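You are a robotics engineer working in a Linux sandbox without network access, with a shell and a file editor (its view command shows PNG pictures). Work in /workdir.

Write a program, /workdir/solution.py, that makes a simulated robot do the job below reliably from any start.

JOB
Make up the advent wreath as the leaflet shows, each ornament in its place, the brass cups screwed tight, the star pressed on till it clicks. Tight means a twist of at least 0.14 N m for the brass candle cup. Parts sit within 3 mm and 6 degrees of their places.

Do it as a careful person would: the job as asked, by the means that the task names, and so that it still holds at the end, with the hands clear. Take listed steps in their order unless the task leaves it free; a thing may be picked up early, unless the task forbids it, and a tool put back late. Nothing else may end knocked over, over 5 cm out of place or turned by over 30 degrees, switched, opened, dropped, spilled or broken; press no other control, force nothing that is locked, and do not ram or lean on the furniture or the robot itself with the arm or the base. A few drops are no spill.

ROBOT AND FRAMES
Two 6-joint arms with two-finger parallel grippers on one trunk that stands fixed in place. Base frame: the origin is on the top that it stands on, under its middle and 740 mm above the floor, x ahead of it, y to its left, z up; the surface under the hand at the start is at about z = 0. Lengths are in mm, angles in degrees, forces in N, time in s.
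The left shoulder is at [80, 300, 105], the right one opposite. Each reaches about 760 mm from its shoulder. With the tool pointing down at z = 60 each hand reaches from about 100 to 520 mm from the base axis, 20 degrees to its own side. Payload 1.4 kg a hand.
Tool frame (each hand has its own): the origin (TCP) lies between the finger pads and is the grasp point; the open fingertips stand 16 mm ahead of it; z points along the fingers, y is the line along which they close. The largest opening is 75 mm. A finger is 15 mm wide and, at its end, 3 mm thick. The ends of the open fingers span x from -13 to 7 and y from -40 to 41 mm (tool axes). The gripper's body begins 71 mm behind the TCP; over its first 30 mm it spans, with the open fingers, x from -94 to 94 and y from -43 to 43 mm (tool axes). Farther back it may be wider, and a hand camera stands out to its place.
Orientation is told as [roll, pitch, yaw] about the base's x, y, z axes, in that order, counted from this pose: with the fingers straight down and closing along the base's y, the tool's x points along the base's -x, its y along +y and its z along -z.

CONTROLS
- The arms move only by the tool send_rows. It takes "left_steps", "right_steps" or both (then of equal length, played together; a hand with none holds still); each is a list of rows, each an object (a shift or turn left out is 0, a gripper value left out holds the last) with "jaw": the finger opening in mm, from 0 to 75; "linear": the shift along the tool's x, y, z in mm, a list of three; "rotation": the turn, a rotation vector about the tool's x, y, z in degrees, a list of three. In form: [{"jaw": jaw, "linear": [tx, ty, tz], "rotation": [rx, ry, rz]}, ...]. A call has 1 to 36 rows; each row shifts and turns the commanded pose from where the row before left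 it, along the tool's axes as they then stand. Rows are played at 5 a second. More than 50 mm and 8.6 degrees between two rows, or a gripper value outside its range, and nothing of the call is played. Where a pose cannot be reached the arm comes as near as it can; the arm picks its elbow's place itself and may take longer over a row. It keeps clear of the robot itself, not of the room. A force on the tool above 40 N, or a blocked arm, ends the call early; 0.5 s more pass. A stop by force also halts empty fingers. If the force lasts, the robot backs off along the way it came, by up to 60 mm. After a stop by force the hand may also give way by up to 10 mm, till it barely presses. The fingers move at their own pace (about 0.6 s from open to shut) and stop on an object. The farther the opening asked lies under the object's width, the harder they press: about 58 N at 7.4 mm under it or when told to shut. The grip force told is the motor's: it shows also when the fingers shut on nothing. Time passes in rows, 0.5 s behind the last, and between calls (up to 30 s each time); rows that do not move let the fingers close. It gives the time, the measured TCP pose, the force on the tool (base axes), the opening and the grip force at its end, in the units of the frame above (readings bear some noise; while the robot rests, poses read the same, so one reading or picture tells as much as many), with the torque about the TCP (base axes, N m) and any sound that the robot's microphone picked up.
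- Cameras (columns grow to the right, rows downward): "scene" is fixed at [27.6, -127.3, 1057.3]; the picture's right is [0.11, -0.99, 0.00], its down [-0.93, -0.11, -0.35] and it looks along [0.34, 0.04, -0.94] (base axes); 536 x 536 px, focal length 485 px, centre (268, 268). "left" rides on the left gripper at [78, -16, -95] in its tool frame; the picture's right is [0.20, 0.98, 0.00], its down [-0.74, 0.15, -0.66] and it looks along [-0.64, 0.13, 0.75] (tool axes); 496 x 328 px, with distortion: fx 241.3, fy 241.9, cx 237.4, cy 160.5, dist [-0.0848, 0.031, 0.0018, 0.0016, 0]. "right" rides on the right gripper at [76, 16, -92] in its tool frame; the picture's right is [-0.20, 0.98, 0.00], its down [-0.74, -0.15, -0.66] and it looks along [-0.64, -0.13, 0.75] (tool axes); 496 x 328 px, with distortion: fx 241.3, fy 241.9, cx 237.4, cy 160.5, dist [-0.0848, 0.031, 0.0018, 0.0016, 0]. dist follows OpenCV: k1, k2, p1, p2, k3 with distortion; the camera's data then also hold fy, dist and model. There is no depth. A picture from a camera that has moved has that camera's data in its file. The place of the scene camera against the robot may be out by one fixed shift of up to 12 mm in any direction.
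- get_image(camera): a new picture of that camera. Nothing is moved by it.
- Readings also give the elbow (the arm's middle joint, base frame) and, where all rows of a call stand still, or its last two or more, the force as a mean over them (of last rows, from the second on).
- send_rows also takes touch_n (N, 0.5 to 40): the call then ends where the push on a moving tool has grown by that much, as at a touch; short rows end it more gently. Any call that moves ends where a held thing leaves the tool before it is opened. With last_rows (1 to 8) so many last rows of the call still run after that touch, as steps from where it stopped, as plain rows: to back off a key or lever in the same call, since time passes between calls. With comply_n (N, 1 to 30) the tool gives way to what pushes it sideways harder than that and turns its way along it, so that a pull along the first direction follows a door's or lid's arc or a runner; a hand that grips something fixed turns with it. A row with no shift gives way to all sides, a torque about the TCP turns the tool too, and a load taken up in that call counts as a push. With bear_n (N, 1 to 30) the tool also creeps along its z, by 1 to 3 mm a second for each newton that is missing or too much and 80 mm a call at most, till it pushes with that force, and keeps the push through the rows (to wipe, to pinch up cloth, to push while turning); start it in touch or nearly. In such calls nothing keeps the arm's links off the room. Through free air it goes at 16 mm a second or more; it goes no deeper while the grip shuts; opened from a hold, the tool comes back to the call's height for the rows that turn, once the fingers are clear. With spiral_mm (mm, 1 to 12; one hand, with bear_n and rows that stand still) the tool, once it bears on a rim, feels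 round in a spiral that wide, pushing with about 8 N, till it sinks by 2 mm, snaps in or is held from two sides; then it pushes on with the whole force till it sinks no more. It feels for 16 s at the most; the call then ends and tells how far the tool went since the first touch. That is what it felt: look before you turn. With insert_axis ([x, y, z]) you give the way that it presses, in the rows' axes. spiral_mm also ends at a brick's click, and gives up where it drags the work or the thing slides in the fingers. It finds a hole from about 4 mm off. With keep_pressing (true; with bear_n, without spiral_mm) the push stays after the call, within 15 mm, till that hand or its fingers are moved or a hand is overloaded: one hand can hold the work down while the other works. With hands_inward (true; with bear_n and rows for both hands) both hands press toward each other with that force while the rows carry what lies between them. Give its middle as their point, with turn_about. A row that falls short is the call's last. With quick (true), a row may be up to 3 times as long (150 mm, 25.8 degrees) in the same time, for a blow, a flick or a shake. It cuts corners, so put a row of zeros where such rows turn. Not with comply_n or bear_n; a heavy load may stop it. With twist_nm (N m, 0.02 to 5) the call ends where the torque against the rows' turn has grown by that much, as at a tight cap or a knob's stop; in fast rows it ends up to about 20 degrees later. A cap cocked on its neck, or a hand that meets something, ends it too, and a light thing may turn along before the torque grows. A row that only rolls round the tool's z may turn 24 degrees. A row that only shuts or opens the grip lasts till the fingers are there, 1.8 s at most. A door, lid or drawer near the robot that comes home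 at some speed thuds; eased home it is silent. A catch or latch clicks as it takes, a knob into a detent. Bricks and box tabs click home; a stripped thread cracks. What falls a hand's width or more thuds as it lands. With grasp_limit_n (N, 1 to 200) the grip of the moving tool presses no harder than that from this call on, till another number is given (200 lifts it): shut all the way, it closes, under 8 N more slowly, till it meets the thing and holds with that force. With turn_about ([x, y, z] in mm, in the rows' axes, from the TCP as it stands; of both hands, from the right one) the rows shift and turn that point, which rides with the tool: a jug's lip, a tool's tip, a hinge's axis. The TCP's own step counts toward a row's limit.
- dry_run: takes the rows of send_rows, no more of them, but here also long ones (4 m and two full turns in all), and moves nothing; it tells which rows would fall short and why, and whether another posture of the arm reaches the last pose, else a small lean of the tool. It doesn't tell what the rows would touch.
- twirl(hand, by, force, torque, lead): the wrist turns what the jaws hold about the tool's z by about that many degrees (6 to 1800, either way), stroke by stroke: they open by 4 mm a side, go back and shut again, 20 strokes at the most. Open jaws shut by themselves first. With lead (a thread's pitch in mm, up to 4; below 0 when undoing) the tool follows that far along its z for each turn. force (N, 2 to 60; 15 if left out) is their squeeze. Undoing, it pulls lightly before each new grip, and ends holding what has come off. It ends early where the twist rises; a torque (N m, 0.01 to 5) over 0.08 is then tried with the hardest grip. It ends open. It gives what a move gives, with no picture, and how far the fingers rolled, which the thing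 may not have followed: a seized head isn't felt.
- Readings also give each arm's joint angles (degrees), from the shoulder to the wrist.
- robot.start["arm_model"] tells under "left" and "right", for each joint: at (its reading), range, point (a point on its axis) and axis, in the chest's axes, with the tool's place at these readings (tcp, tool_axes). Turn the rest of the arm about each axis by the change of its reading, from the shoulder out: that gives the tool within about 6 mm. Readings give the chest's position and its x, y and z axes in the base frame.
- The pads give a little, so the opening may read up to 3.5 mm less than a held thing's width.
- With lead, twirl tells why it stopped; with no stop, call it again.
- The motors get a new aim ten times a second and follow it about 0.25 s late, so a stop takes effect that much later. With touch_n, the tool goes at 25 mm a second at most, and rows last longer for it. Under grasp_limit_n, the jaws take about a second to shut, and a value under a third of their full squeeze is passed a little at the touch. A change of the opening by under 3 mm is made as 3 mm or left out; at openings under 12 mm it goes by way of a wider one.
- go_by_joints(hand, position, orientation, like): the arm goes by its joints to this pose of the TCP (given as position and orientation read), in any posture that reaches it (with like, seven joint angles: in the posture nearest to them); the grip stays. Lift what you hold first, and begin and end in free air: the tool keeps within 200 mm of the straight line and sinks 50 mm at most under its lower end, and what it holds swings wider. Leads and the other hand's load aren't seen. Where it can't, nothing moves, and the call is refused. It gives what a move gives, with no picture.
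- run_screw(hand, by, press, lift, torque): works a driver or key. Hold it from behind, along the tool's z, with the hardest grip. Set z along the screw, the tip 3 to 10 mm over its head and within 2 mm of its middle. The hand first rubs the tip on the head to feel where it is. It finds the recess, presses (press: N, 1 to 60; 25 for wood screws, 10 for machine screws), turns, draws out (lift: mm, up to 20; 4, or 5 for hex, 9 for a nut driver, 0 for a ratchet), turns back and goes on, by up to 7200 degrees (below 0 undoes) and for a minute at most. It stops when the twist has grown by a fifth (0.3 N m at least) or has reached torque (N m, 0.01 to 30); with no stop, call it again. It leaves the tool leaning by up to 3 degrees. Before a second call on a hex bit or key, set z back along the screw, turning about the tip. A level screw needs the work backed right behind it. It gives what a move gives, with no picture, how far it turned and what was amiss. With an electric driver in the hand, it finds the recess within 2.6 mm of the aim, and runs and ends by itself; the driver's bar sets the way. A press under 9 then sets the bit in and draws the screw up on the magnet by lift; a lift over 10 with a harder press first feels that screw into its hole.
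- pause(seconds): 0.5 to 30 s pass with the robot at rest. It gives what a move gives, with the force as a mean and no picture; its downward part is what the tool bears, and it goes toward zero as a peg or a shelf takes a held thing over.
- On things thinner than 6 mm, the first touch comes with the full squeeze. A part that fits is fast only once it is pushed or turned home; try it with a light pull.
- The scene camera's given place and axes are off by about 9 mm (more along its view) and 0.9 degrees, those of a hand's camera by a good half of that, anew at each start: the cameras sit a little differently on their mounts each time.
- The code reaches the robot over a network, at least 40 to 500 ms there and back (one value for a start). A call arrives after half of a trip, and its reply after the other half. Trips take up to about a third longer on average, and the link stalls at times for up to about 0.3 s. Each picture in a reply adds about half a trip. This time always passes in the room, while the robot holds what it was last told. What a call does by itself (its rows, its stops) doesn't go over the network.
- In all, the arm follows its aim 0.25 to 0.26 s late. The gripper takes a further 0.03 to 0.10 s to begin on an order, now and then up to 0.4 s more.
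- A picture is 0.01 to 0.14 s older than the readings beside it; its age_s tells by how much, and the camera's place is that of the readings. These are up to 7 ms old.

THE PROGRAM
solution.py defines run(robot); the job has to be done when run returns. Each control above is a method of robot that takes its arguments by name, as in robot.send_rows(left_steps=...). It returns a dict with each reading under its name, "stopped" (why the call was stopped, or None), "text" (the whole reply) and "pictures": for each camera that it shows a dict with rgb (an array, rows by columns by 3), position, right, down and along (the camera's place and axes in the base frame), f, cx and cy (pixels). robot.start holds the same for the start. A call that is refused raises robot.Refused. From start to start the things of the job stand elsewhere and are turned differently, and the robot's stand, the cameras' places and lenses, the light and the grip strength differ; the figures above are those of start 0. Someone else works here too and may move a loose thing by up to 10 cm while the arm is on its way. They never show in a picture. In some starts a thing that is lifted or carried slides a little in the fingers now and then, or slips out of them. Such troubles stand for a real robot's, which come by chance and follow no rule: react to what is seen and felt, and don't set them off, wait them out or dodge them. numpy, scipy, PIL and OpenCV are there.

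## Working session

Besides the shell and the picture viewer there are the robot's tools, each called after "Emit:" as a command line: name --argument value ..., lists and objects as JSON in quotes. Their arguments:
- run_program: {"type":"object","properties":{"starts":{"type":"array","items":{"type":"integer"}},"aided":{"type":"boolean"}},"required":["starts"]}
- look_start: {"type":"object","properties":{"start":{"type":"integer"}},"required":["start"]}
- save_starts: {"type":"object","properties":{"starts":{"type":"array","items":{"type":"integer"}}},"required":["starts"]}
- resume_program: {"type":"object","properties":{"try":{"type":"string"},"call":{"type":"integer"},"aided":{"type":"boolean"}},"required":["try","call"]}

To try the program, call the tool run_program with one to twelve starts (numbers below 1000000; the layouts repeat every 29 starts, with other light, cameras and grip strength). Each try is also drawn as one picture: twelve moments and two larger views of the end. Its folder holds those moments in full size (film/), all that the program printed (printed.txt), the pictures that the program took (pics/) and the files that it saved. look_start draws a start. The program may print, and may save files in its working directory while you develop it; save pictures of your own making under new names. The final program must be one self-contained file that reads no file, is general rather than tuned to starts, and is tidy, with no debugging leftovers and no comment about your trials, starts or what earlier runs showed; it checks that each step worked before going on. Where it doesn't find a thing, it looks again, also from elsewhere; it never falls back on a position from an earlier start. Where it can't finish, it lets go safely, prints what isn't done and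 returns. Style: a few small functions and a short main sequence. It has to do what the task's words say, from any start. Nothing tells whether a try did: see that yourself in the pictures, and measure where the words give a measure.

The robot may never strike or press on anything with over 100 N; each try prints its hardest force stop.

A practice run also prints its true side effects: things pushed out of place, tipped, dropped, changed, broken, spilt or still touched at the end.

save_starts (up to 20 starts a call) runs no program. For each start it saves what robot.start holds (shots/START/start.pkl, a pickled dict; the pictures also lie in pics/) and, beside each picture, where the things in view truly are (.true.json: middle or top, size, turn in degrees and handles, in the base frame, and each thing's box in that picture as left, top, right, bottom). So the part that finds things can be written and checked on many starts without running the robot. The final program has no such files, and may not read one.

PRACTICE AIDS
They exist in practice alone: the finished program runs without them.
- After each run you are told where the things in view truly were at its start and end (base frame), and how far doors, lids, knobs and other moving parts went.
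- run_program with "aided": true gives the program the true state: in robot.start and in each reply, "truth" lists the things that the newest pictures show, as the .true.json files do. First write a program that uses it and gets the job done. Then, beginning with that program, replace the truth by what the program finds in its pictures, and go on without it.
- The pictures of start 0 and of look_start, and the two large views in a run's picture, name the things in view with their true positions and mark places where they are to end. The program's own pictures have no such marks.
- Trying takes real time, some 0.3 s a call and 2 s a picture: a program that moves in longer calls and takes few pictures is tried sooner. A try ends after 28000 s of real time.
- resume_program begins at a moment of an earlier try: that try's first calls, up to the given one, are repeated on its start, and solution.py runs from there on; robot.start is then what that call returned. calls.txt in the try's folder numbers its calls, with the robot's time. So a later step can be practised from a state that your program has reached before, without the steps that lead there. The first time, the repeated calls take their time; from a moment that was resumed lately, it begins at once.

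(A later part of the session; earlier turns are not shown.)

```bash
cd /workdir; cat src/i_job.py
```

```text
from h_grasp import *
# ---------------------------------------------------------------- taking and leaving


def close_on(arm, grip):
    arm.set_jaw(0, grip.force)
    if not 0.85 * grip.width - 2 < arm.width < 1.15 * grip.width + 2 + grip.taper:
        raise Trouble(f"the fingers closed to {arm.width} mm instead of {grip.width}")


def let_go(arm):
    """Takes the strain off the arm and opens the fingers a little."""
    arm.follow([arm.q], free=False)
    arm.set_jaw(min(arm.width + LOOSE, 75), 30)
    arm.load = None


def rise(arm, by):
    arm.move(shifted(arm.pose, by * UP), free=False)


def check_load(site, arm):
    """Sees how the part lies in the fingers. Tells whether it shows there."""
    part, view = arm.load, arm.look()
    part.floor = -99.
    before = arm.held  #DEV
    arm.held = load_in_view(site, arm, [view])
    part.pose = compose(arm.pose, arm.held)
    site.note("  held", arm.held[0] - before[0], round(angle(before[1][:, 2], arm.held[1][:, 2]), 1), shows_well(site, [view], part), round(shows_well.last, 2), arm.width, site.truth(part))  #DEV
    return shows_well(site, [view], part)


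def look_closely(site, arm, part):
    """Corrects a part's pose from close by. Tells whether it lies much as was thought."""
    view, expected, others = arm.look(), part.pose, [other for other in site.parts if other is not part]
    clear = [unhidden(view, part, others)]
    fitted = settled(clear, part, 3.2)
    fresh = identify(site, [view], [part.kind], part.core, others) if likeness(clear, fitted) < 0.9 else fitted
    seen = fresh if fresh is not fitted and fresh.score > likeness(clear, fitted) + 0.12 else fitted
    site.note("  seen", seen.core - part.core, round(seen.tilt), round(likeness(clear, fitted), 2), round(fresh.score, 2), site.truth(seen))  #DEV
    if likeness(clear, seen) < 0.5:
        raise Trouble(f"the {part.kind} is not where it was")
    part.pose, part.floor = seen.pose, seen.floor
    return seen is fitted and steps_between(expected, part.pose, 8, 12) == 1


def hover(site, way):
    """Brings the open hand above a part, anew if it lies otherwise than thought. Tells whether the hold still suits."""
    _, spare, part, arm, grip, hold = way
    for _ in range(3):
        site.travel(arm, arm.joints(shifted(compose(part.pose, hold), grip.rise * UP)), grip.opening)
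        as_thought = look_closely(site, arm, part)
        tool = shifted(compose(part.pose, (hold[0][None], hold[1][None])), 2 * UP)
        if ease(site, arm, part, grip, tool, grip.opening) < min(spare, 4) - 3:
            site.note("  tight now")  #DEV
            return False
        if as_thought:
            return True
    return False


def take(site, way):
    """Grips a part and lifts it. Tells whether it lay as planned for."""
    _, _, part, arm, grip, hold = way
    site.note("take", part.kind, arm.side, part.pose[0], round(part.tilt), "grip", GRIPS[part.kind].index(grip), "spare %.0f" % way.spare, "lean %.0f" % np.degrees(np.arctan2(-hold[1][2, 0], -hold[1][2, 2])))  #DEV
    if not hover(site, way):
        return False
    lies = part.tilt > 60
    tool = shifted(compose(part.pose, hold), -2.5 * UP * lies)
    arm.move(shifted(tool, 8 * UP))
    arm.run(arm.run_up(tool), free=not lies)
    if not lies:
        arm.settle(tool, 1., 2)
    site.note("  at", arm.pose[0] - tool[0], arm.reply[arm.side + "_ft_force"])  #DEV
    close_on(arm, grip)
    arm.load, arm.grip, arm.held, arm.sure = part, grip, inverse(hold), inverse(hold)
    rise(arm, grip.rise)
    if not check_load(site, arm):
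        raise Trouble(f"the {part.kind} is not in the fingers as it should be")
    return True


def easiest_turn(site, arm, place):
    """The ease with which the held part can be left at a place, and its pose there at the best turn about its axis."""
    turns = turns_at(place, arm.grip)
    poses = compose(place.pose, (np.zeros((len(turns), 3)), spin(2, np.subtract(turns, turns[0]))))
    spare = ease(site, arm, place, arm.grip, compose(poses, inverse(arm.held)), arm.width + LOOSE)
    return spare.max(), (poses[0][spare.argmax()], poses[1][spare.argmax()])


def carry(site, arm, place):
    """Brings the held part above a place. Gives the pose that it will have there."""
    _, pose = easiest_turn(site, arm, place)
    site.travel(arm, arm.joints(shifted(compose(pose, inverse(arm.held)), arm.grip.rise * UP)))
    return pose


def put_down(site, arm, place):
    part, pose = arm.load, carry(site, arm, place)
    site.note("put down", part.kind, pose[0], round(place.tilt))  #DEV
    check_load(site, arm)
    arm.move(shifted(compose(pose, inverse(arm.held)), -2 * UP), step=3, free=False)
    let_go(arm)
    part.pose = at_rest(part.at(pose)).pose
    rise(arm, arm.grip.rise)
    site.clear(arm)


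def put_away(site, arm):
    """Puts the held part down on the table as it suits the way it is held; if need be, from a little above."""
    name, kind = arm.load.kind, KINDS[arm.load.kind]
    for level in (0, 6, 14):
        places = [resting(name, tilt, heading, spot, level) for spot, _ in free_spots(site, 4) for tilt in kind.tilts
                  if tilt < 40 or tilt > 60 for heading in range(0, 360 if tilt else 1, 30)]
        spare = np.array([easiest_turn(site, arm, place)[0] for place in places])
        if spare.max() > 2:
            stable = np.array([round(place.tilt) in kind.stable for place in places])
            return put_down(site, arm, places[np.argmax(spare + 10 * stable * (spare > 4))])
    raise Trouble(f"the {name} cannot be put down")


# ---------------------------------------------------------------- putting in

PROBES = np.vstack([np.zeros((3, 3)), spin(2, [0, 180, 90, 270]) @ [1.5, 0, 0], spin(2, [45, 225, 135, 315]) @ [2.8, 0, 0]])


def look_together(site, arm, watched):
    return [arm.look()] + ([side_view(site.other(arm), arm)] if watched else [])


def in_its_seat(site, part, shift=(2, 2, 4), tilt=3):
    """A prior that keeps a part near its seat."""
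    mouth, home = DEPTHS[part.kind]
    upright = swing(part.pose[1][:, 2], UP) @ part.pose[1]
    return near_pose((seated(site, part.kind, part.seat).pose[0], upright), shift, tilt, about=mouth - home)


def observe(site, arm, watched, goal):
    """Measures the held part against its seat. Gives the tool pose that has it home, and its foot's way from there."""
    part, views = arm.load, look_together(site, arm, watched)
    part.pose = compose(arm.pose, load_in_view(site, arm, views))
    firs = [site.in_seat("fir", 8)] * (part.kind == "star")
    fingers, stands = in_fingers(arm.sure, arm.grip), [in_its_seat(site, fir, (0.4, 0.4, 1), 0.4) for fir in firs]

    def held(camera, pose):
        return compose(compose(arm.mount, inverse(camera)), pose)

    measure(site, views, [part] + firs, lambda cameras, poses: np.concatenate(
        [fingers(held(cameras[0], poses[0]))] + [stand(poses[1]) for stand in stands]))
    foot = put(firs[0].pose, (DEPTHS["star"][1] - DEPTHS["fir"][1]) * UP) if firs else goal[0]
    site.note("  obs", part.pose[0] - foot, "tilt %.1f" % part.tilt, "held", held(views[0].pose, part.pose)[0] - arm.held[0], "fix", *[put(v.fix, foot) - foot for v in views], [int(v.landmarks) for v in views], "like %.2f" % (shows_well(site, views, part), shows_well.last)[1], site.truth(part, foot))  #DEV
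    arm.held = held(views[0].pose, part.pose)
    if sum(view.landmarks for view in views) < 4:
        raise Trouble("the wreath is not where it was")
    if not shows_well(site, views, part):
        raise Trouble(f"the {part.kind} is not in the fingers as it should be")
    arm.sure = arm.held if watched else arm.sure
    return compose(compose(views[0].fix, (foot, goal[1])), inverse(arm.held)), part.pose[0] - foot


def line_up(site, arm, watched, goal, offset, planned):
    """Corrects the held part's place until its foot is seen at an offset from home. Gives its height above home."""
    for allowed in (0.7, 0.7, 0.9, 1.1, 1.4, 1.8, 2.5):
        tool, away = observe(site, arm, watched, goal)
        if norm((away - offset)[:2]) < allowed and -3 < (away - offset)[2] < 5 and arm.load.tilt < 2 + allowed:
            return away[2]
        above = shifted(tool, offset)
        if norm(turn_of(above[1] @ planned.T)) > 14 or arm.room(arm.joints(above)) < 0:
            raise Trouble(f"the {arm.load.kind} has turned in the fingers")
        arm.run(arm.run_up(above))
        arm.settle(above, 1., 1)
    return offset[2]


def feed(site, arm, watched, goal, height, depth):
    """Lowers the held part from a height above home and pushes it there. Tells whether it is seen to go in."""
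    arm.move(shifted(arm.pose, (depth - 5 - height) * UP), step=2, free=False)
    for force, least in ((3, 1.8), (10, min(depth / 3, 6)), (20, min(depth / 3, 6))):
        _, away = observe(site, arm, watched, goal)
        if away[2] > depth - least or norm(away[:2]) > 7:
            return False
        if away[2] < 1.2 or arm.load.kind == "cup":
            break
        end = shifted(arm.pose, -away[2] * UP)
        arm.move(end, step=3, free=False)
        arm.push(end, force)
    return True


def find_mouth(site, arm, watched, goal):
    """Dips the held part at and around its seat until it goes in."""
    depth, planned = np.subtract(*DEPTHS[arm.load.kind]), arm.pose[1]
    for aside in PROBES:
        height = line_up(site, arm, watched, goal, aside + (depth + 4) * UP, planned)
        site.note("  dip")  #DEV
        if feed(site, arm, watched, goal, height, depth):
            return
        rise(arm, 12)
    raise Trouble(f"the {arm.load.kind} does not go into its seat")


def insert(site, arm, seat):
    """Puts the held part in a seat, while the other hand's camera watches from the side."""
    part, watcher = arm.load, site.other(arm)
    place, (mouth, home) = seated(site, part.kind, seat), DEPTHS[part.kind]
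    goal = carry(site, arm, place)
    watched = watch(site, watcher, goal[0] + (mouth - home + 5) * UP)
    site.note("insert", part.kind, seat, arm.side, arm.q.round(), "watched", watched)  #DEV
    part.floor = place.floor
    find_mouth(site, arm, watched, goal)
    part.seat = seat
    let_go(arm)
    rise(arm, arm.grip.rise)
    confirm(site, look_together(site, arm, watched), part)
    site.clear(watcher)


def stands_right(site, views, part):
    """Whether a part that has been measured in these views stands in its seat."""
    away = part.pose[0] - seated(site, part.kind, part.seat).pose[0]
    site.note("  stands", part.kind, part.seat, away, "tilt %.1f" % part.tilt, "fix %.1f" % max(norm(put(v.fix, part.core) - part.core) for v in views), "like %.2f" % (shows_well(site, views, part), shows_well.last)[1], site.truth(part))  #DEV
    return norm(away[:2]) < 4 and away[2] < 2.8 and part.tilt < 7 and shows_well(site, views, part)


def confirm(site, views, part, shift=(2, 2, 4)):
    prior = in_its_seat(site, part, shift)
    measure(site, views, [part], lambda _, poses: prior(poses[0]))
    if not stands_right(site, views, part):
        raise Trouble(f"the {part.kind} does not stand in its seat")


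def put_in(site, kind, seat):
    """Fetches a part, by way of a resting place if need be, and puts it in its seat."""
    goal = seated(site, kind, seat)
    for _ in range(8):
        for arm in [arm for arm in site.arms if arm.load]:
            if easiest_turn(site, arm, goal)[0] > 1:
                return insert(site, arm, seat)
            put_away(site, arm)
        loose = [part for part in site.parts if part.kind == kind and part.seat is None]
        if not loose:
            raise Trouble(f"no {kind} is to be found")
        for arm in site.arms:
            site.clear(arm)
        way, place = plan_way(site, loose, goal)
        if take(site, way) and place is not goal:
            put_down(site, way.arm, place)
    raise Trouble(f"the {kind} cannot be brought to its seat")


# ---------------------------------------------------------------- making fast

TIGHT = 0.32   # N m as read; the joints' friction is part of that
THREAD = 1440   # degrees from the first turn of a cup to the last, at 1 mm a turn
CUP_GRIP = GRIPS["cup"][0]


def longest_stroke(site, cup):
    """The arm that can turn a cup farthest in one go, and its holds along that stroke, 3 degrees apart."""
    leans, turns, strokes = np.arange(-10, 46, 5.), np.arange(360, 0, -6.), []
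    for arm in site.arms:
        spare = ease(site, arm, cup, CUP_GRIP, compose(cup.pose, holds(CUP_GRIP, leans, turns)), 42)
        for lean, good in zip(leans, spare > 8):
            runs, _ = ndimage.label(np.tile(good, 2))
            run = np.flatnonzero(runs == np.bincount(runs, minlength=2)[1:].argmax() + 1)
            span = 6 * min(len(run) - 1, 34)
            strokes.append((span - 2 * abs(lean - 3), arm, lean, 360 - 6 * np.median(run) if len(run) else 0, span))
    _, arm, lean, middle, span = max(strokes, key=lambda stroke: stroke[0])
    site.note("screw", arm.side, lean, span)  #DEV
    if span < 30:
        raise Trouble("no hand can turn the cup")
    return arm, holds(CUP_GRIP, lean, middle + np.arange(span / 2, -span / 2 - 1, -3))


def turn_cup(arm, tools):
    """One stroke with the cup in the fingers. Tells whether the cup became tight in it."""
    path = arm.joints(shifted(tools, arm.pose[0] - tools[0][0] - UP))
    if arm.follow(path[2::2], free=False, twist_nm=0.2) or not arm.reply["stopped"]:
        return False
    reached = norm(path - arm.q).argmin()
    for q in path[reached + 1:reached + 10]:
        arm.follow([q], still=1, free=False)
        say("    twist", arm.twist)  #DEV
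        if arm.twist > TIGHT:
            return True
    return False


def screw(site, cup):
    """Screws a cup down its stud, stroke by stroke, until it is tight."""
    cup.pose = cup.pose[0], site.wreath[1]
    arm, stroke = longest_stroke(site, cup)
    site.clear(site.other(arm))
    site.travel(arm, arm.joints(shifted(compose(cup.pose, (stroke[0][0], stroke[1][0])), CUP_GRIP.rise * UP)), 42)
    view = arm.look()
    confirm(site, [view], cup)
    home = compose(site.wreath, (SEATS[cup.seat], LEVEL))
    tight, higher = False, 0
    while not tight:
        if cup.turned > 1.6 * THREAD:
            cup.turned = 0
            raise Trouble("the cup does not screw down")
        tools = compose(compose(view.fix, shifted(home, (max(THREAD - cup.turned, 0) / 360 + higher) * UP)), stroke)
        arm.run(arm.run_up((tools[0][0], tools[1][0])))
        arm.settle((tools[0][0], tools[1][0]), 2., 1)
        try:
            close_on(arm, CUP_GRIP)
        except Trouble:
            if higher > 3 or arm.width < CUP_GRIP.width:
                raise
            site.note("  on the saucer", arm.pose[0] - tools[0][0])  #DEV
            higher += 3
            let_go(arm)
            continue
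        tight = turn_cup(arm, tools)
        reached = norm(arm.joints(tools) - arm.q).argmin()
        cup.turned += 3 * reached
        if tight or cup.turned < 250: site.note("  stroke", cup.turned, arm.pose[0] - tools[0][reached], arm.twist, arm.reply[arm.side + "_ft_force"], tight, site.truth(cup))  #DEV
        let_go(arm)
        if not tight:
            arm.run(arm.joints(shifted(tools, 4 * UP))[reached::-2])
    rise(arm, CUP_GRIP.rise)
    confirm(site, [arm.look()], cup)
    if cup.turned < 0.8 * THREAD and cup.pose[0][2] > WREATH_TOP + 2.5:
        raise Trouble("the cup sticks before it is down")
    cup.pose, cup.fast = home, True


def star_askew(site, star):
    """By how much the star has to turn to face the bow."""
    return wrap(bearing(site.wreath[1][:, 1]) - bearing(star.pose[1][:, 0]), 180)


def star_hold(site, star):
    """The arm and the hold by its faces with which the star can be turned to face the bow, and that turn."""
    askew, leans, ways = star_askew(site, star), np.arange(-10, 31, 5.), []
    for arm, by, side in itertools.product(site.arms, (askew, askew - np.copysign(180, askew)), STAR_FACES.turns):
        tools = compose(star.pose, holds(STAR_FACES, leans, side + np.linspace(0, by, 8)))
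        spare = ease(site, arm, star, STAR_FACES, tools, STAR_FACES.opening).min(1)
        hold = [x[0] for x in holds(STAR_FACES, leans[spare.argmax()], [side])]
        ways.append((spare.max() - abs(by) / 60, arm, hold, by))
    spare, arm, hold, by = max(ways, key=lambda way: way[0])
    site.note("press", arm.side, spare, by, np.degrees(np.arctan2(-hold[1][2, 0], -hold[1][2, 2])))  #DEV
    if spare < 0:
        raise Trouble("no hand can get at the star")
    return arm, hold, by


def press(site, star):
    """Turns the star to face the bow and presses it on until it clicks."""
    star.pose = star.pose[0], swing(star.pose[1][:, 2], UP) @ star.pose[1]
    arm, hold, by = star_hold(site, star)
    site.clear(site.other(arm))
    site.travel(arm, arm.joints(shifted(compose(star.pose, hold), STAR_FACES.rise * UP)), STAR_FACES.opening)
    view = arm.look()
    confirm(site, [view], star, (1.2, 1.2, 0.7))
    pose = compose(view.fix, (star.pose[0], spin(2, bearing(star.pose[1][:, 0]))))
    by += wrap(star_askew(site, star) - by, 180)
    arm.move(shifted(compose(pose, hold), 8 * UP))
    arm.run(arm.run_up(compose(pose, hold)))
    close_on(arm, STAR_FACES)
    tools = compose(compose(pose, (np.zeros((12, 3)), spin(2, np.linspace(0, by, 12)))), hold)
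    arm.run(arm.joints(tools), free=False)
    for force in (6, 12, 18, 24, 30, 34):
        if not site.clicked():
            arm.push((tools[0][-1], tools[1][-1]), force)
            site.note("  push", force, arm.pose[0] - tools[0][-1], arm.reply[arm.side + "_ft_force"])  #DEV
    arm.move((tools[0][-1], tools[1][-1]), free=False)
    let_go(arm)
    star.pose = star.pose[0], spin(2, by) @ star.pose[1]
    rise(arm, STAR_FACES.rise)
    confirm(site, [arm.look()], star, (1.2, 1.2, 0.7))
    site.note("  askew", star_askew(site, star))  #DEV
    if not site.clicked():
        raise Trouble("the star has not clicked")
    star.fast = True


# ---------------------------------------------------------------- the job

# The leaflet's order, as kind and seat. Seats count anticlockwise from the one opposite the bow; 8 is the middle.
STEPS = [("cup", 7), ("cup", 5), ("cup", 1), ("cup", 3), ("fir", 8), ("star", 8), ("blue", 2), ("cone", 0), ("rose", 4),
         ("gold", 6), ("candle", 7), ("candle", 5), ("candle", 1), ("candle", 3)]
MAKE_FAST = {"cup": screw, "star": press}


def undone(site):
    parts = [site.in_seat(*step) for step in STEPS]
    return [step for step, part in zip(STEPS, parts) if not part or part.kind in MAKE_FAST and not part.fast]


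def do_step(site, kind, seat):
    if not site.in_seat(kind, seat):
        put_in(site, kind, seat)
    if kind in MAKE_FAST:
        MAKE_FAST[kind](site, site.in_seat(kind, seat))


def move_wreath(site, places):
    """Takes the wreath, with what stands on it, to be at the median of these x, y and yaw. Gives that motion."""
    now = wreath_pose(*np.median(places, axis=0))
    site.note("  wreath", now[0] - site.wreath[0], round(bearing(now[1][:, 0]) - bearing(site.wreath[1][:, 0]), 1))  #DEV
    motion, site.wreath = compose(now, inverse(site.wreath)), now
    for part in site.parts:
        part.pose = part.pose if part.seat is None else compose(motion, part.pose)
    return motion


def follow_wreath(site, views):
    """Finds out from the views whether the wreath has moved: far, while its marks are free, or a little."""
    found = [place for view in views if (place := match_marks(view, bearing(site.wreath[1][:, 0]), 30))]
    if len(found) > 2:
        move_wreath(site, found)
    for _ in range(2):
        measure(site, views, [], lambda *_: [])
        seen = [compose(view.fix, site.wreath) for view in views]
        motion = move_wreath(site, [[*at[:2], bearing(axes[:, 0])] for at, axes in seen])
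        for view in views:
            view.pose = compose(motion, view.pose)


def review(site):
    """Looks the wreath over from all sides and forgets what is not in its seat."""
    views = [view for arm in site.arms for view in survey_views(site, arm, put(site.wreath, SEATS + 25 * UP), 3)]
    follow_wreath(site, views)
    for part in [part for part in site.parts if part.seat is not None and not (part.kind == "cup" and part.fast)]:
        part.pose = fit_part([unhidden(view, part, site.parts) for view in views], part, in_its_seat(site, part)).pose
        if not (stands_right(site, views, part) or part.fast):
            site.parts.remove(part)
        elif part.kind == "star" and abs(star_askew(site, part)) > 4.5:
            part.fast = False
        if part.kind == "star": site.note("  askew", star_askew(site, part))  #DEV


def withdraw(site):
    """Takes both hands straight up and out of the way. A hand keeps the loose part that it still holds."""
    for arm in site.arms:
        arm.send([{}])
        if not arm.load or arm.load.seat is not None or arm.width < 0.7 * arm.grip.width:
            let_go(arm)
    for higher in (0, 40, 80):
        for arm in sorted((arm for arm in site.arms if not arm.parked), key=lambda arm: -arm.pose[0][2]):
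            path = arm.line(shifted(arm.pose, max(arm.free_height + higher - arm.pose[0][2], 0) * UP), 8)
            arm.follow(np.vstack([arm.q, path[arm.room(path) > -6]]), free=False)
            with contextlib.suppress(Trouble):
                site.park(arm)


def clear_hands(site):
    withdraw(site)
    for arm in site.arms:
        if arm.load:
            put_away(site, arm)


def regroup(site, start_over):
    """After trouble: gets the hands clear and, unless one is to try again with what it holds, looks everything over."""
    for arm in site.arms:
        arm.mishaps += [] if arm.parked else [arm.q]
    clear_hands(site) if start_over else withdraw(site)
    if not any(arm.load for arm in site.arms):
        site.unseen = True
        review(site)
        survey(site)


def work(site):
    """Does the steps in their order, each with several tries, until a review finds nothing left to do."""
    troubles, count = collections.Counter(), 0
    while True:
        try:
            if count:
                regroup(site, start_over=count % 2 == 0)
            elif site.missing():
                survey(site)
                site.checkpoint()  #DEV
            while undone(site):
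                do_step(site, *undone(site)[0])
                site.checkpoint()  #DEV
            review(site)
            if not undone(site):
                return
            raise Trouble("the wreath is not as it should be")
        except TROUBLES as trouble:  #DEV
            site.note("TROUBLE", undone(site)[:1], trouble if isinstance(trouble, Trouble) else "Error " + __import__("traceback").format_exc())  #DEV
        #FINAL except TROUBLES:
            troubles[len(undone(site))] += 1
            if (count := troubles[len(undone(site))]) > 6:
                raise


def run(robot):
    site = Site(robot)
    try:
        learn_arms(site)
        work(site)
        print("The wreath is made up.")
    except TROUBLES as trouble:
        print(f"Stopped: {trouble}. Not done:", ", ".join(f"{kind} in seat {seat}" for kind, seat in undone(site)))
        with contextlib.suppress(*TROUBLES):
            if site.wreath is not None:
                clear_hands(site)
```

```bash
cd /workdir; cat src/a_geometry.py src/b_arm.py src/c_wreath.py
```

```text
"""Makes up the advent wreath of the leaflet: cups, fir and star, picks, candles.

Lengths are in mm and angles in degrees. A pose is a pair (position, rotation matrix).
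"""
import cmath
import collections
import contextlib
import copy
import itertools

import cv2
import numpy as np
from scipy import ndimage
from scipy.sparse.csgraph import dijkstra
from scipy.spatial import KDTree
from scipy.spatial.transform import Rotation

UP = np.array([0., 0., 1.])
LEVEL = np.eye(3)
CHANCE = np.random.default_rng(0)


class Trouble(Exception):
    """A step did not work out; the caller may look again and retry."""


TROUBLES = Trouble, ValueError, IndexError, cv2.error   # the others come of a picture or a search that yields nothing


# ---------------------------------------------------------------- geometry

def unit(v):
    v = np.asarray(v, float)
    return v / np.maximum(np.linalg.norm(v, axis=-1, keepdims=True), 1e-9)


def norm(v):
    return np.linalg.norm(v, axis=-1)


def spin(axis, degrees):
    """Rotation about the x, y or z axis (0, 1, 2); an array of angles gives a stack."""
    a = np.radians(degrees)
    i, j = (axis + 1) % 3, (axis + 2) % 3
    R = np.zeros(np.shape(a) + (3, 3))
    R[..., axis, axis] = 1
    R[..., i, i] = R[..., j, j] = np.cos(a)
    R[..., j, i] = np.sin(a)
    R[..., i, j] = -np.sin(a)
    return R


def turn(vector):
    return cv2.Rodrigues(np.radians(np.asarray(vector, float)))[0]


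def turn_of(R):
    return Rotation.from_matrix(R).as_rotvec(degrees=True)


def angle(a, b):
    return np.degrees(np.arccos(np.clip(unit(a) @ unit(b), -1, 1)))


def bearing(v):
    return np.degrees(np.arctan2(v[..., 1], v[..., 0]))


def wrap(degrees, period=360):
    return (degrees + period / 2) % period - period / 2


def swing(a, b):
    """The smallest rotation that takes direction a to direction b."""
    return turn(unit(np.cross(a, b) + [1e-12, 0, 0]) * angle(a, b))


def compose(a, b):
    return a[0] + (a[1] @ np.asarray(b[0])[..., None])[..., 0], a[1] @ b[1]


def put(pose, points):
    return points @ pose[1].T + pose[0]


def inverse(a):
    return -a[1].T @ a[0], a[1].T


def shifted(pose, by):
    return pose[0] + by, pose[1]


def blend(a, b, share):
    return a[0] + (b[0] - a[0]) * share, a[1] @ turn(turn_of(a[1].T @ b[1]) * share)


def steps_between(a, b, shift, degrees):
    return int(np.ceil(max(norm(b[0] - a[0]) / shift, norm(turn_of(a[1].T @ b[1])) / degrees, 1)))


def tool_axes(yaw, lean=0., side=0.):
    """Fingers down, leaning forward (away from the hand's camera) by lean."""
    return spin(2, yaw) @ spin(1, -lean) @ spin(0, side) @ np.diag([-1., 1., -1.])


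# ---------------------------------------------------------------- kinematics

JOINT_LOW = np.array([-120., -80., 25., -88., -88., -118.])
JOINT_HIGH = np.array([120., 110., 170., 88., 88., 118.])
WRIST_TO_TCP = np.array([44., 0., 166.3])


def links(base, q):
    """Elbow, wrist hinge, wrist centre and tool pose for joint angles q (or a stack of them)."""
    q = np.asarray(q, float)
    R = base[1] @ spin(2, q[..., 0])
    shoulder = base[0] + R @ [20., 0., 0.]
    R = R @ spin(1, q[..., 1])
    elbow = shoulder + R @ [0., 0., 264.]
    R = R @ spin(1, q[..., 2])
    hinge = elbow + R @ [-60., 0., 245.]
    R = R @ spin(1, q[..., 3])
    wrist = hinge + R @ [0., 0., 74.]
    R = R @ spin(0, q[..., 4]) @ spin(2, q[..., 5])
    return elbow, hinge, wrist, (wrist + R @ WRIST_TO_TCP, R)


def forward(base, q):
    return links(base, q)[3]


def levers(q):
    """The lever, in metres, with which the hand's weight bends each joint."""
    elbow, hinge, wrist, (tcp, axes) = links((0 * UP, LEVEL), q)
    weight, across = tcp - axes @ [35., 0., 110.], spin(2, q[..., 0])
    roll_axes = (across @ spin(1, q[..., 1:4].sum(-1)))[..., 0], axes[..., 2]
    joints = zip((0, 0, elbow, hinge, wrist, wrist), (UP, *[across[..., 1]] * 3, *roll_axes))
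    return np.stack([(np.cross(UP, weight - at) * axis).sum(-1) for at, axis in joints], -1) / 1000


def backward(base, pose):
    """Joint angles for a tool pose (or a stack); beyond reach the elbow comes out straighter than it can be."""
    pose = compose(inverse(base), pose)
    w = pose[0] - pose[1] @ WRIST_TO_TCP
    yaw = bearing(w)
    M = spin(2, -yaw) @ pose[1]
    side = -np.degrees(np.arcsin(np.clip(M[..., 1, 2], -1, 1)))
    pitch = (np.degrees(np.arctan2(M[..., 0, 2], M[..., 2, 2])) + 30) % 360 - 30
    roll = bearing((spin(0, -side) @ spin(1, -pitch) @ M)[..., 0])
    out = norm(w[..., :2]) - 20 - 74 * np.sin(np.radians(pitch))
    high = w[..., 2] - 74 * np.cos(np.radians(pitch))
    upper, fore = 264., np.hypot(60, 245)
    bend = np.arccos(np.clip((out ** 2 + high ** 2 - upper ** 2 - fore ** 2) / (2 * upper * fore), -1, 1))
    shoulder = np.degrees(np.arctan2(out, high) - np.arctan2(fore * np.sin(bend), upper + fore * np.cos(bend)))
    elbow = np.degrees(bend + np.arctan2(60, 245))
    return np.stack([yaw, shoulder, elbow, pitch - shoulder - elbow, side, roll], -1)


def joint_room(q):
    """Degrees left to the nearest joint limit, or to where the wrist would stand over the shoulder."""
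    out = np.sin(np.radians(np.cumsum(q[..., 1:4], -1) - [0, 13.8, 0])) @ [264, 252, 74] + 20
    return np.minimum(np.minimum(q - JOINT_LOW, JOINT_HIGH - q).min(axis=-1), (out - 50) / 4)


# ---------------------------------------------------------------- pictures

class View:
    """A hand camera's picture with the camera's pose."""

    def __init__(self, picture, pose):
        self.rgb = np.asarray(picture["rgb"])
        self.pose, self.masks = pose, None
        self.focal = np.array([picture["f"], picture.get("fy", picture["f"])])
        self.middle = np.array([picture["cx"], picture["cy"]]) - 0.5
        self.dist = np.array(picture.get("dist", np.zeros(5)), float)

    def project(self, points, pose=None):
        eye, R = pose or self.pose
        local = (points - eye[..., None, :]) @ R if eye.ndim > 1 else (points - eye) @ R
        depth = np.maximum(local[..., 2], 1e-3)
        x, y = np.clip(local[..., 0] / depth, -2, 2), np.clip(local[..., 1] / depth, -2, 2)
        k1, k2, p1, p2, _ = self.dist
        r2 = x * x + y * y
        k = 1 + r2 * (k1 + r2 * k2)
        bent = [x * k + 2 * p1 * x * y + p2 * (r2 + 2 * x * x), y * k + p1 * (r2 + 2 * y * y) + 2 * p2 * x * y]
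        return np.stack(bent, -1) * self.focal + self.middle

    def rays(self, pixels):
        flat = (np.asarray(pixels, float) - self.middle) / self.focal
        flat = cv2.undistortPoints(flat.reshape(-1, 1, 2), np.eye(3), self.dist).reshape(-1, 2)
        return unit(np.c_[flat, np.ones(len(flat))]) @ self.pose[1].T

    def on_level(self, pixels, z):
        rays = self.rays(pixels)
        return self.pose[0] + rays * ((z - self.pose[0][2]) / np.minimum(rays[:, 2], -1e-3))[:, None]

    def shows(self, pixels, margin=0):
        size = np.array(self.rgb.shape[1::-1])
        return np.all((pixels >= margin) & (pixels <= size - 1 - margin), axis=-1)

    def sees(self, pixels, margin=0):
        """Which pixels lie in the picture and are not covered by the gripper."""
        column, row = np.moveaxis(np.clip(pixels.round().astype(int), 0, np.array(self.rgb.shape[1::-1]) - 1), -1, 0)
        return self.shows(pixels, margin) & (self.covered[row, column] == 0)
from a_geometry import *
from hook import say, keep  #DEV
# ---------------------------------------------------------------- the arms

DEAD_BAND = np.array([0.21, 0.48, 0.50, 0.35, 0.36, 0.31])   # command minus reading in a moving joint
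BACKLASH = np.array([0.14, 0., 0., 0., 0.06, 0.06])          # reading minus true angle in a moving joint
STIFFNESS = np.radians([80., 80., 80., 10., 10., 10.])       # N m per degree
HOME = np.array([0., -12., 88., 76., 0., 0.])
FINGER = np.array([(16.5, -3, 3), (-1, -16, 5), (-13, -25.5, 7.5), (-49, -55, 23), (-71, -76, 24)])   # z, front x, thickness


def nominal_mount(sign):
    along = unit([-0.643, 0.133 * sign, 0.754])
    right = unit(np.cross([0, 0, 1], along)) * -1
    return np.array([78., -16. * sign, -94.7]), np.c_[right, np.cross(along, right), along]


def hand_mask(view, mount, jaw):
    """Where the gripper covers its own camera's picture."""
    pieces = [list(itertools.product((-94, 8), (-50, 50), (-63, -90)))]
    pieces += [[(x, side * (jaw / 2 + y), z) for z, front, thick in ends for x in (front, 6.5) for y in (0, thick)]
               for side in (-1, 1) for ends in zip(FINGER, FINGER[1:])]
    mask = np.zeros(view.rgb.shape[:2], np.uint8)
    for corners in pieces:
        cv2.fillConvexPoly(mask, cv2.convexHull(view.project(np.array(corners), mount).round().astype(np.int32)), 1)
    return cv2.dilate(mask, np.ones((3, 3)))


class Arm:
    """One arm, moved in true poses: its readings are corrected by calibrated base, joint offsets and flex."""

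    def __init__(self, robot, side):
        self.robot, self.side = robot, side
        self.sign = 1 if side == "left" else -1
        self.base = self.read_base = np.array([60., 300. * self.sign, 105.]), LEVEL
        self.offsets, self.flex = np.zeros((2, 6))
        self.sag = np.zeros(6)
        self.lag = np.zeros(6)
        self.mount = nominal_mount(self.sign)
        self.tips = self.blind = None   # where the open fingertips show in the hand's camera; a view with open fingers
        self.load = self.grip = None   # the part in the hand and how it is gripped
        self.held = self.sure = None   # its pose in the tool's frame: as last seen, and as last known beyond one view
        self.sounds, self.free_height = "", 0.
        self.mishaps = []   # postures in which a step went wrong
        self.read_q = None
        self.take(robot.start)
        self.command = forward(self.read_base, self.read_q)

    def take(self, reply):
        roll, pitch, yaw = reply[self.side + "_orientation"]
        pose = np.array(reply[self.side + "_position"], float), tool_axes(yaw, -pitch, roll)
        q = backward(self.read_base, pose)
        if self.read_q is not None:
            self.lag = np.clip(self.lag + q - self.read_q, -BACKLASH, BACKLASH)
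        self.read_q = q
        self.width = reply[self.side + "_grip_width"]
        self.twist = reply[self.side + "_ft_torque"][2]
        self.sounds += str(reply.get("heard") or "")
        self.reply = reply

    def error(self, q):
        return self.offsets + self.flex * levers(q)

    @property
    def root(self):
        return self.base[0]

    @property
    def q(self):
        return self.read_q - self.lag + self.error(self.read_q)

    @property
    def pose(self):
        return forward(self.base, self.q)

    @property
    def parked(self):
        return norm(self.q - HOME) < 5

    def joints(self, pose):
        return backward(self.base, pose)

    def room(self, q):
        """Degrees left to the nearest joint limit."""
        return np.minimum(joint_room(q - self.offsets), joint_room(q) + 2)

    def send(self, rows, **options):
        """Plays rows and keeps track of the commanded pose. Tells whether they ran to their end."""
        try:
            self.take(self.robot.send_rows(**{self.side + "_steps": rows}, **options))
        except self.robot.Refused as refusal:
            raise Trouble(f"the {self.side} arm refused: {refusal}")
        whole = not (self.reply["stopped"] or "out of reach" in self.reply["text"])
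        for row in rows:
            self.command = compose(self.command, (row.get("linear", np.zeros(3)), turn(row.get("rotation", [0, 0, 0]))))
        if not whole or "bear_n" in options or "comply_n" in options:
            self.command = forward(self.read_base, self.read_q)
        return whole

    def rows(self, commands):
        """Rows that take the command through these joint angles, rounded as the robot rounds them."""
        rows, command = [], self.command
        for pose in zip(*forward(self.read_base, np.clip(commands, JOINT_LOW + 0.3, JOINT_HIGH - 0.3))):
            for left in range(steps_between(command, pose, 48, 8.4), 0, -1):
                shift, rotation = compose(inverse(command), blend(command, pose, 1 / left))
                rows.append({"linear": shift.round(1).tolist(), "rotation": turn_of(rotation).round(2).tolist()})
                command = compose(command, (rows[-1]["linear"], turn(rows[-1]["rotation"])))
        return rows

    def follow(self, path, jaw=None, still=0, free=True, **options):
        """Runs through true joint angles, leading each joint by its friction's dead band."""
        path = np.vstack([self.q, path])
        slack, lag, commands = backward(self.read_base, self.command) - self.sag - self.read_q, self.lag, []
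        for before, q in zip(path, path[1:]):
            slack = np.clip(slack + 4 * (q - before), -DEAD_BAND, DEAD_BAND)
            lag = np.clip(lag + 2 * (q - before), -BACKLASH, BACKLASH)
            commands.append(q - self.error(q - self.offsets) + lag + slack + self.sag)
        rows = self.rows(commands) + [{}] * still
        if jaw is not None:
            rows[0]["jaw"] = float(jaw)
        if not all(self.send(rows[first:first + 36], **options) for first in range(0, len(rows), 36)):
            return False
        if free:
            self.sag += 0.25 * np.clip(path[-1] - self.q, -1.5, 1.5)
        return True

    def line(self, goal, step=20., start=None):
        """Joint angles along the straight way to a pose."""
        start = start or self.pose
        count = steps_between(start, goal, step, 6)
        return np.array([self.joints(blend(start, goal, i / count)) for i in range(1, count + 1)])

    def sweep(self, start, goal):
        """Joint angles along the even way between two postures, in steps that fit a row."""
        for count in itertools.count(1):
            path = np.linspace(start, goal, count + 1)
            places, turns = forward(self.base, path)
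            cosine = (np.einsum("nij,nij->n", turns[1:], turns[:-1]) - 1) / 2
            if norm(np.diff(places, axis=0)).max() < 32 and cosine.min() > np.cos(np.radians(6.5)):
                return path[1:]

    def run_up(self, goal, rise=8.):
        """Joint angles that go up and come down to a pose with every joint sliding: small steps only stick."""
        q = self.joints(goal)
        start = self.joints(shifted(goal, rise * UP)) + [0.8 if self.load else 0.4, 0, 0, 0, 0.6, 0.6]
        return np.vstack([self.sweep(self.q, start), np.linspace(start, q, 4)])

    def settle(self, goal, within=1., tries=3):
        for _ in range(tries):
            if norm((goal[0] - self.pose[0]) * [1, 1, 0.4]) < within:
                break
            self.run(self.run_up(goal))

    def move(self, goal, step=8., **options):
        """Moves straight."""
        path = self.line(goal, step)
        if self.room(path).min() < 0:
            raise Trouble(f"the {self.side} arm cannot reach there")
        self.run(path, **options)

    def run(self, path, **options):
        if not self.follow(path, **options):
            raise Trouble(f"the {self.side} arm did not arrive: {self.reply['stopped'] or 'out of reach'}")

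    def push(self, pose, newtons):
        """Bears down at a pose, by aiming the soft joints past it."""
        q = self.joints(pose)
        sink = (pose[0][2] - forward(self.base, q + 0.01 * np.eye(6))[0][:, 2]) / 1000 / np.radians(0.01)
        self.follow(np.linspace(self.q, q + sink * newtons / STIFFNESS, 5)[1:], still=1, free=False)

    def set_jaw(self, width, force=None):
        options = {"grasp_limit_n": force} if force else {}
        self.send([{"jaw": float(width)}, {}], **options)

    def look(self):
        picture = self.robot.get_image(camera=self.side)["pictures"][self.side]
        view = View(picture, compose(self.pose, self.mount))
        view.arm, view.joints, view.covered = self, self.read_q - self.lag, hand_mask(view, self.mount, self.width)
        view.width = self.width; keep(view, self.robot)  #DEV
        if self.width > 70:
            self.blind = copy.copy(view)
        return view
from b_arm import *
# ---------------------------------------------------------------- the wreath as a landmark

WREATH_TOP, WREATH_RADIUS, PITCH_RADIUS, STUD_HEIGHT = 34., 116., 74., 7.
IS_STUD = np.array([0, 1, 0, 1, 0, 1, 0, 1, 0])
SEATS = np.vstack([spin(2, 45. * np.arange(8)) @ [PITCH_RADIUS, 0, 0], [0, 0, 0]])   # 0 is opposite the bow
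MARKS = SEATS + np.outer(IS_STUD, UP) * STUD_HEIGHT / 2
BOW = np.array([-122., 0., -12.])
FINGERTIPS = np.array([[4.3, -39., 15.1], [4.3, 39., 15.1]])   # apexes of the open fingers in the pictures
USUAL_FLEX = np.array([0, 0.6, 0.6, 2.5, 8, 0])   # degrees per metre of lever
# How far an arm may differ from its drawing: joint offsets, flex, camera place and turn, base place and tilt.
SPREADS = np.r_[1, 1, 1.2, 3, 3, 3, 0.1, 0.6, 2, 2, 1.8, 3, 5, 5, 6, 0.4, 0.4, 0.4, 9, 4, 3, 0.4, 0.35]


def wreath_pose(x, y, yaw):
    return np.array([x, y, WREATH_TOP]), spin(2, yaw)


def find_marks(rgb):
    """Small dark holes and brass studs on a bright ground, as rows of column, row, brassiness."""
    blue = cv2.GaussianBlur(rgb[..., 2].astype(np.float32), (0, 0), 0.6)
    ground = cv2.morphologyEx(blue, cv2.MORPH_CLOSE, cv2.getStructuringElement(cv2.MORPH_ELLIPSE, (35, 35)))
    count, labels, stats, _ = cv2.connectedComponentsWithStats((blue < 0.6 * ground).astype(np.uint8))
    marks = []
    for i in range(1, count):
        x, y, w, h, area = stats[i]
        inside = min(x, y, rgb.shape[1] - x - w, rgb.shape[0] - y - h) >= 4
        if not (inside and 6 <= area <= 900 and area > 0.5 * w * h and max(w, h) < 4.5 * min(w, h)):
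            continue
        box = np.s_[y - 4:y + h + 4, x - 4:x + w + 4]
        spot = labels[box] == i
        near = ndimage.binary_dilation(spot, iterations=2)
        ring = ndimage.binary_dilation(spot, iterations=4) & ~near
        dim, bright = np.percentile(blue[box][ring], [5, 50])
        if dim < 0.75 * bright or bright < 70:
            continue
        weight = np.clip((0.9 * bright - blue[box]) / max(0.9 * bright - np.median(blue[box][spot]), 1), 0, 1) * near
        weight[ndimage.binary_erosion(ndimage.binary_fill_holes(spot))] = 1
        row, column = ndimage.center_of_mass(weight + 1e-6 * spot)
        tint = rgb[box][spot].mean(0) / rgb[box][ring].mean(0)
        marks.append((column + x - 4, row + y - 4, np.clip(tint[0] / tint[2] - 1, 0, 0.6)))
    return np.array(marks, float).reshape(-1, 3)


def match_marks(view, yaw, leeway):
    """Finds the pattern of holes and studs anywhere in a view. Gives its rough x, y and yaw, or None."""
    marks = find_marks(view.rgb)
    points = view.on_level(marks[:, :2], WREATH_TOP + 1) if len(marks) else np.zeros((0, 3))
    near = norm(points - view.pose[0]) < 600
    marks, seen = marks[near], points[near, 0] + 1j * points[near, 1]
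    model = (MARKS[:, 0] + 1j * MARKS[:, 1]) * np.exp(1j * np.radians(yaw))
    best, found = 5.4, None
    for (i, j), (a, b) in itertools.product(itertools.combinations(range(len(seen)), 2), itertools.permutations(range(9), 2)):
        factor = (model[a] - model[b]) / (seen[i] - seen[j])
        if not (0.7 < abs(factor) < 1.4 and abs(cmath.phase(factor)) <= np.radians(leeway)):
            continue
        miss = abs(((seen - seen[i]) * factor + model[a])[:, None] - model)
        ids = np.flatnonzero(miss.min(0) < 14)
        matched = marks[miss.argmin(0)[ids]]
        score = (1 - (miss.min(0)[ids] / 14) ** 2).sum() + 2 * (matched[:, 2] - matched[:, 2].mean()) @ IS_STUD[ids]
        if score > best and len(ids) > 4:
            middle = seen[i] - model[a] / factor
            best, found = score, (middle.real, middle.imag, yaw - np.angle(factor, deg=True))
            view.marks = ids, matched[:, :2]
    return found


def find_fingertips(views):
    """Pixels of the two open fingertips, from the dark shape that all views share."""
    grey = np.percentile([cv2.cvtColor(v.rgb, cv2.COLOR_RGB2GRAY) for v in views], 80, axis=0).astype(np.float32)
    view, mount = views[0], views[0].arm.mount
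    pixels = view.project(FINGERTIPS, mount)
    tips = []
    for (u, v), ahead in zip(pixels.astype(int), unit(view.project(FINGERTIPS + UP, mount) - pixels)):
        patch = cv2.resize(grey[v - 32:v + 40, u - 36:u + 36], None, fx=4, fy=4, interpolation=cv2.INTER_CUBIC)
        labels, _ = ndimage.label(patch < np.percentile(patch, [4, 70]).mean())
        finger = np.argwhere(labels == np.bincount(labels[-1], minlength=2)[1:].argmax() + 1)[:, ::-1]
        finger = (finger + 0.5) / 4 - 0.5 + [u - 36, v - 32]
        tips.append(finger[finger @ ahead > (finger @ ahead).max() - 3].mean(0))
    return np.array(tips)


def calibrate(arms, views, guess):
    """Fits the arms' bases, joint offsets, flex and camera mounts, and the wreath, to the marks seen. Gives x, y, yaw."""
    seen, weights = np.zeros((len(views), 9, 2)), np.zeros((len(views), 9, 1))
    for i, (ids, pixels) in enumerate(view.marks for view in views):
        seen[i, ids], weights[i, ids] = pixels, 1 / 0.25
    joints = np.array([view.joints for view in views])
    bends = levers(joints)
    groups = [[i for i, view in enumerate(views) if view.arm is arm] for arm in arms]
    cuts = [3, 3 + len(SPREADS) * len(arms)]

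    def model(arm, own):
        place, axes = nominal_mount(arm.sign)
        base = arm.read_base[0] + own[18:21], turn([own[21] + 0.28 * arm.sign, own[22] - 0.87, 0])
        return own[:6], own[6:12] + USUAL_FLEX, (place + own[12:15], turn(own[15:18]) @ axes), base

    def misses(x):
        wreath, owns, play = (a.reshape(-1, n) for a, n in zip(np.split(x, cuts), (3, len(SPREADS), 3)))
        points = put(wreath_pose(*wreath[0]), MARKS)
        out = [play / 0.6, owns / SPREADS]
        for arm, own, group in zip(arms, owns, groups):
            offsets, flex, mount, base = model(arm, own)
            cameras = shifted(compose(forward(base, (joints + offsets + flex * bends)[group]), mount), play[group])
            out.append((views[group[0]].project(points, cameras) - seen[group]) * weights[group])
            if arm.tips is not None:
                out.append((views[group[0]].project(FINGERTIPS, mount) - arm.tips) / 0.5)
        return np.concatenate([part.ravel() for part in out])

    x = np.r_[guess, np.zeros(len(SPREADS) * len(arms) + 3 * len(views))]
    for slack in (99, 99, 30, 10, 4, 3, 3, 3):
        now = misses(x)
        trust = 1 / np.hypot(1, now / slack)
        slopes = np.stack([misses(x + step) - now for step in np.eye(len(x)) * 0.001], 1) * trust[:, None] / 0.001
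        x -= np.linalg.solve(slopes.T @ slopes + 1e-6 * np.eye(len(x)), slopes.T @ (now * trust))
    for arm, own in zip(arms, x[3:cuts[1]].reshape(len(arms), -1)):
        arm.offsets, arm.flex, arm.mount, arm.base = model(arm, own)
    for view in views:
        view.pose = compose(forward(view.arm.base, view.joints + view.arm.error(view.joints)), view.arm.mount)
    calibrate.rms = np.sqrt(np.mean(misses(x) ** 2))  #DEV
    return x[:3]


def viewing_pose(arm, target, yaw, lean, side, distance):
    """The tool pose (or a stack) that shows a point in the part of the picture clear of the fingers."""
    sight = np.multiply.outer(distance, unit([-0.42, 0.1 * arm.sign, 0.9]))
    return compose((target, tool_axes(yaw, lean, side)), (-sight - arm.mount[0], LEVEL))
```

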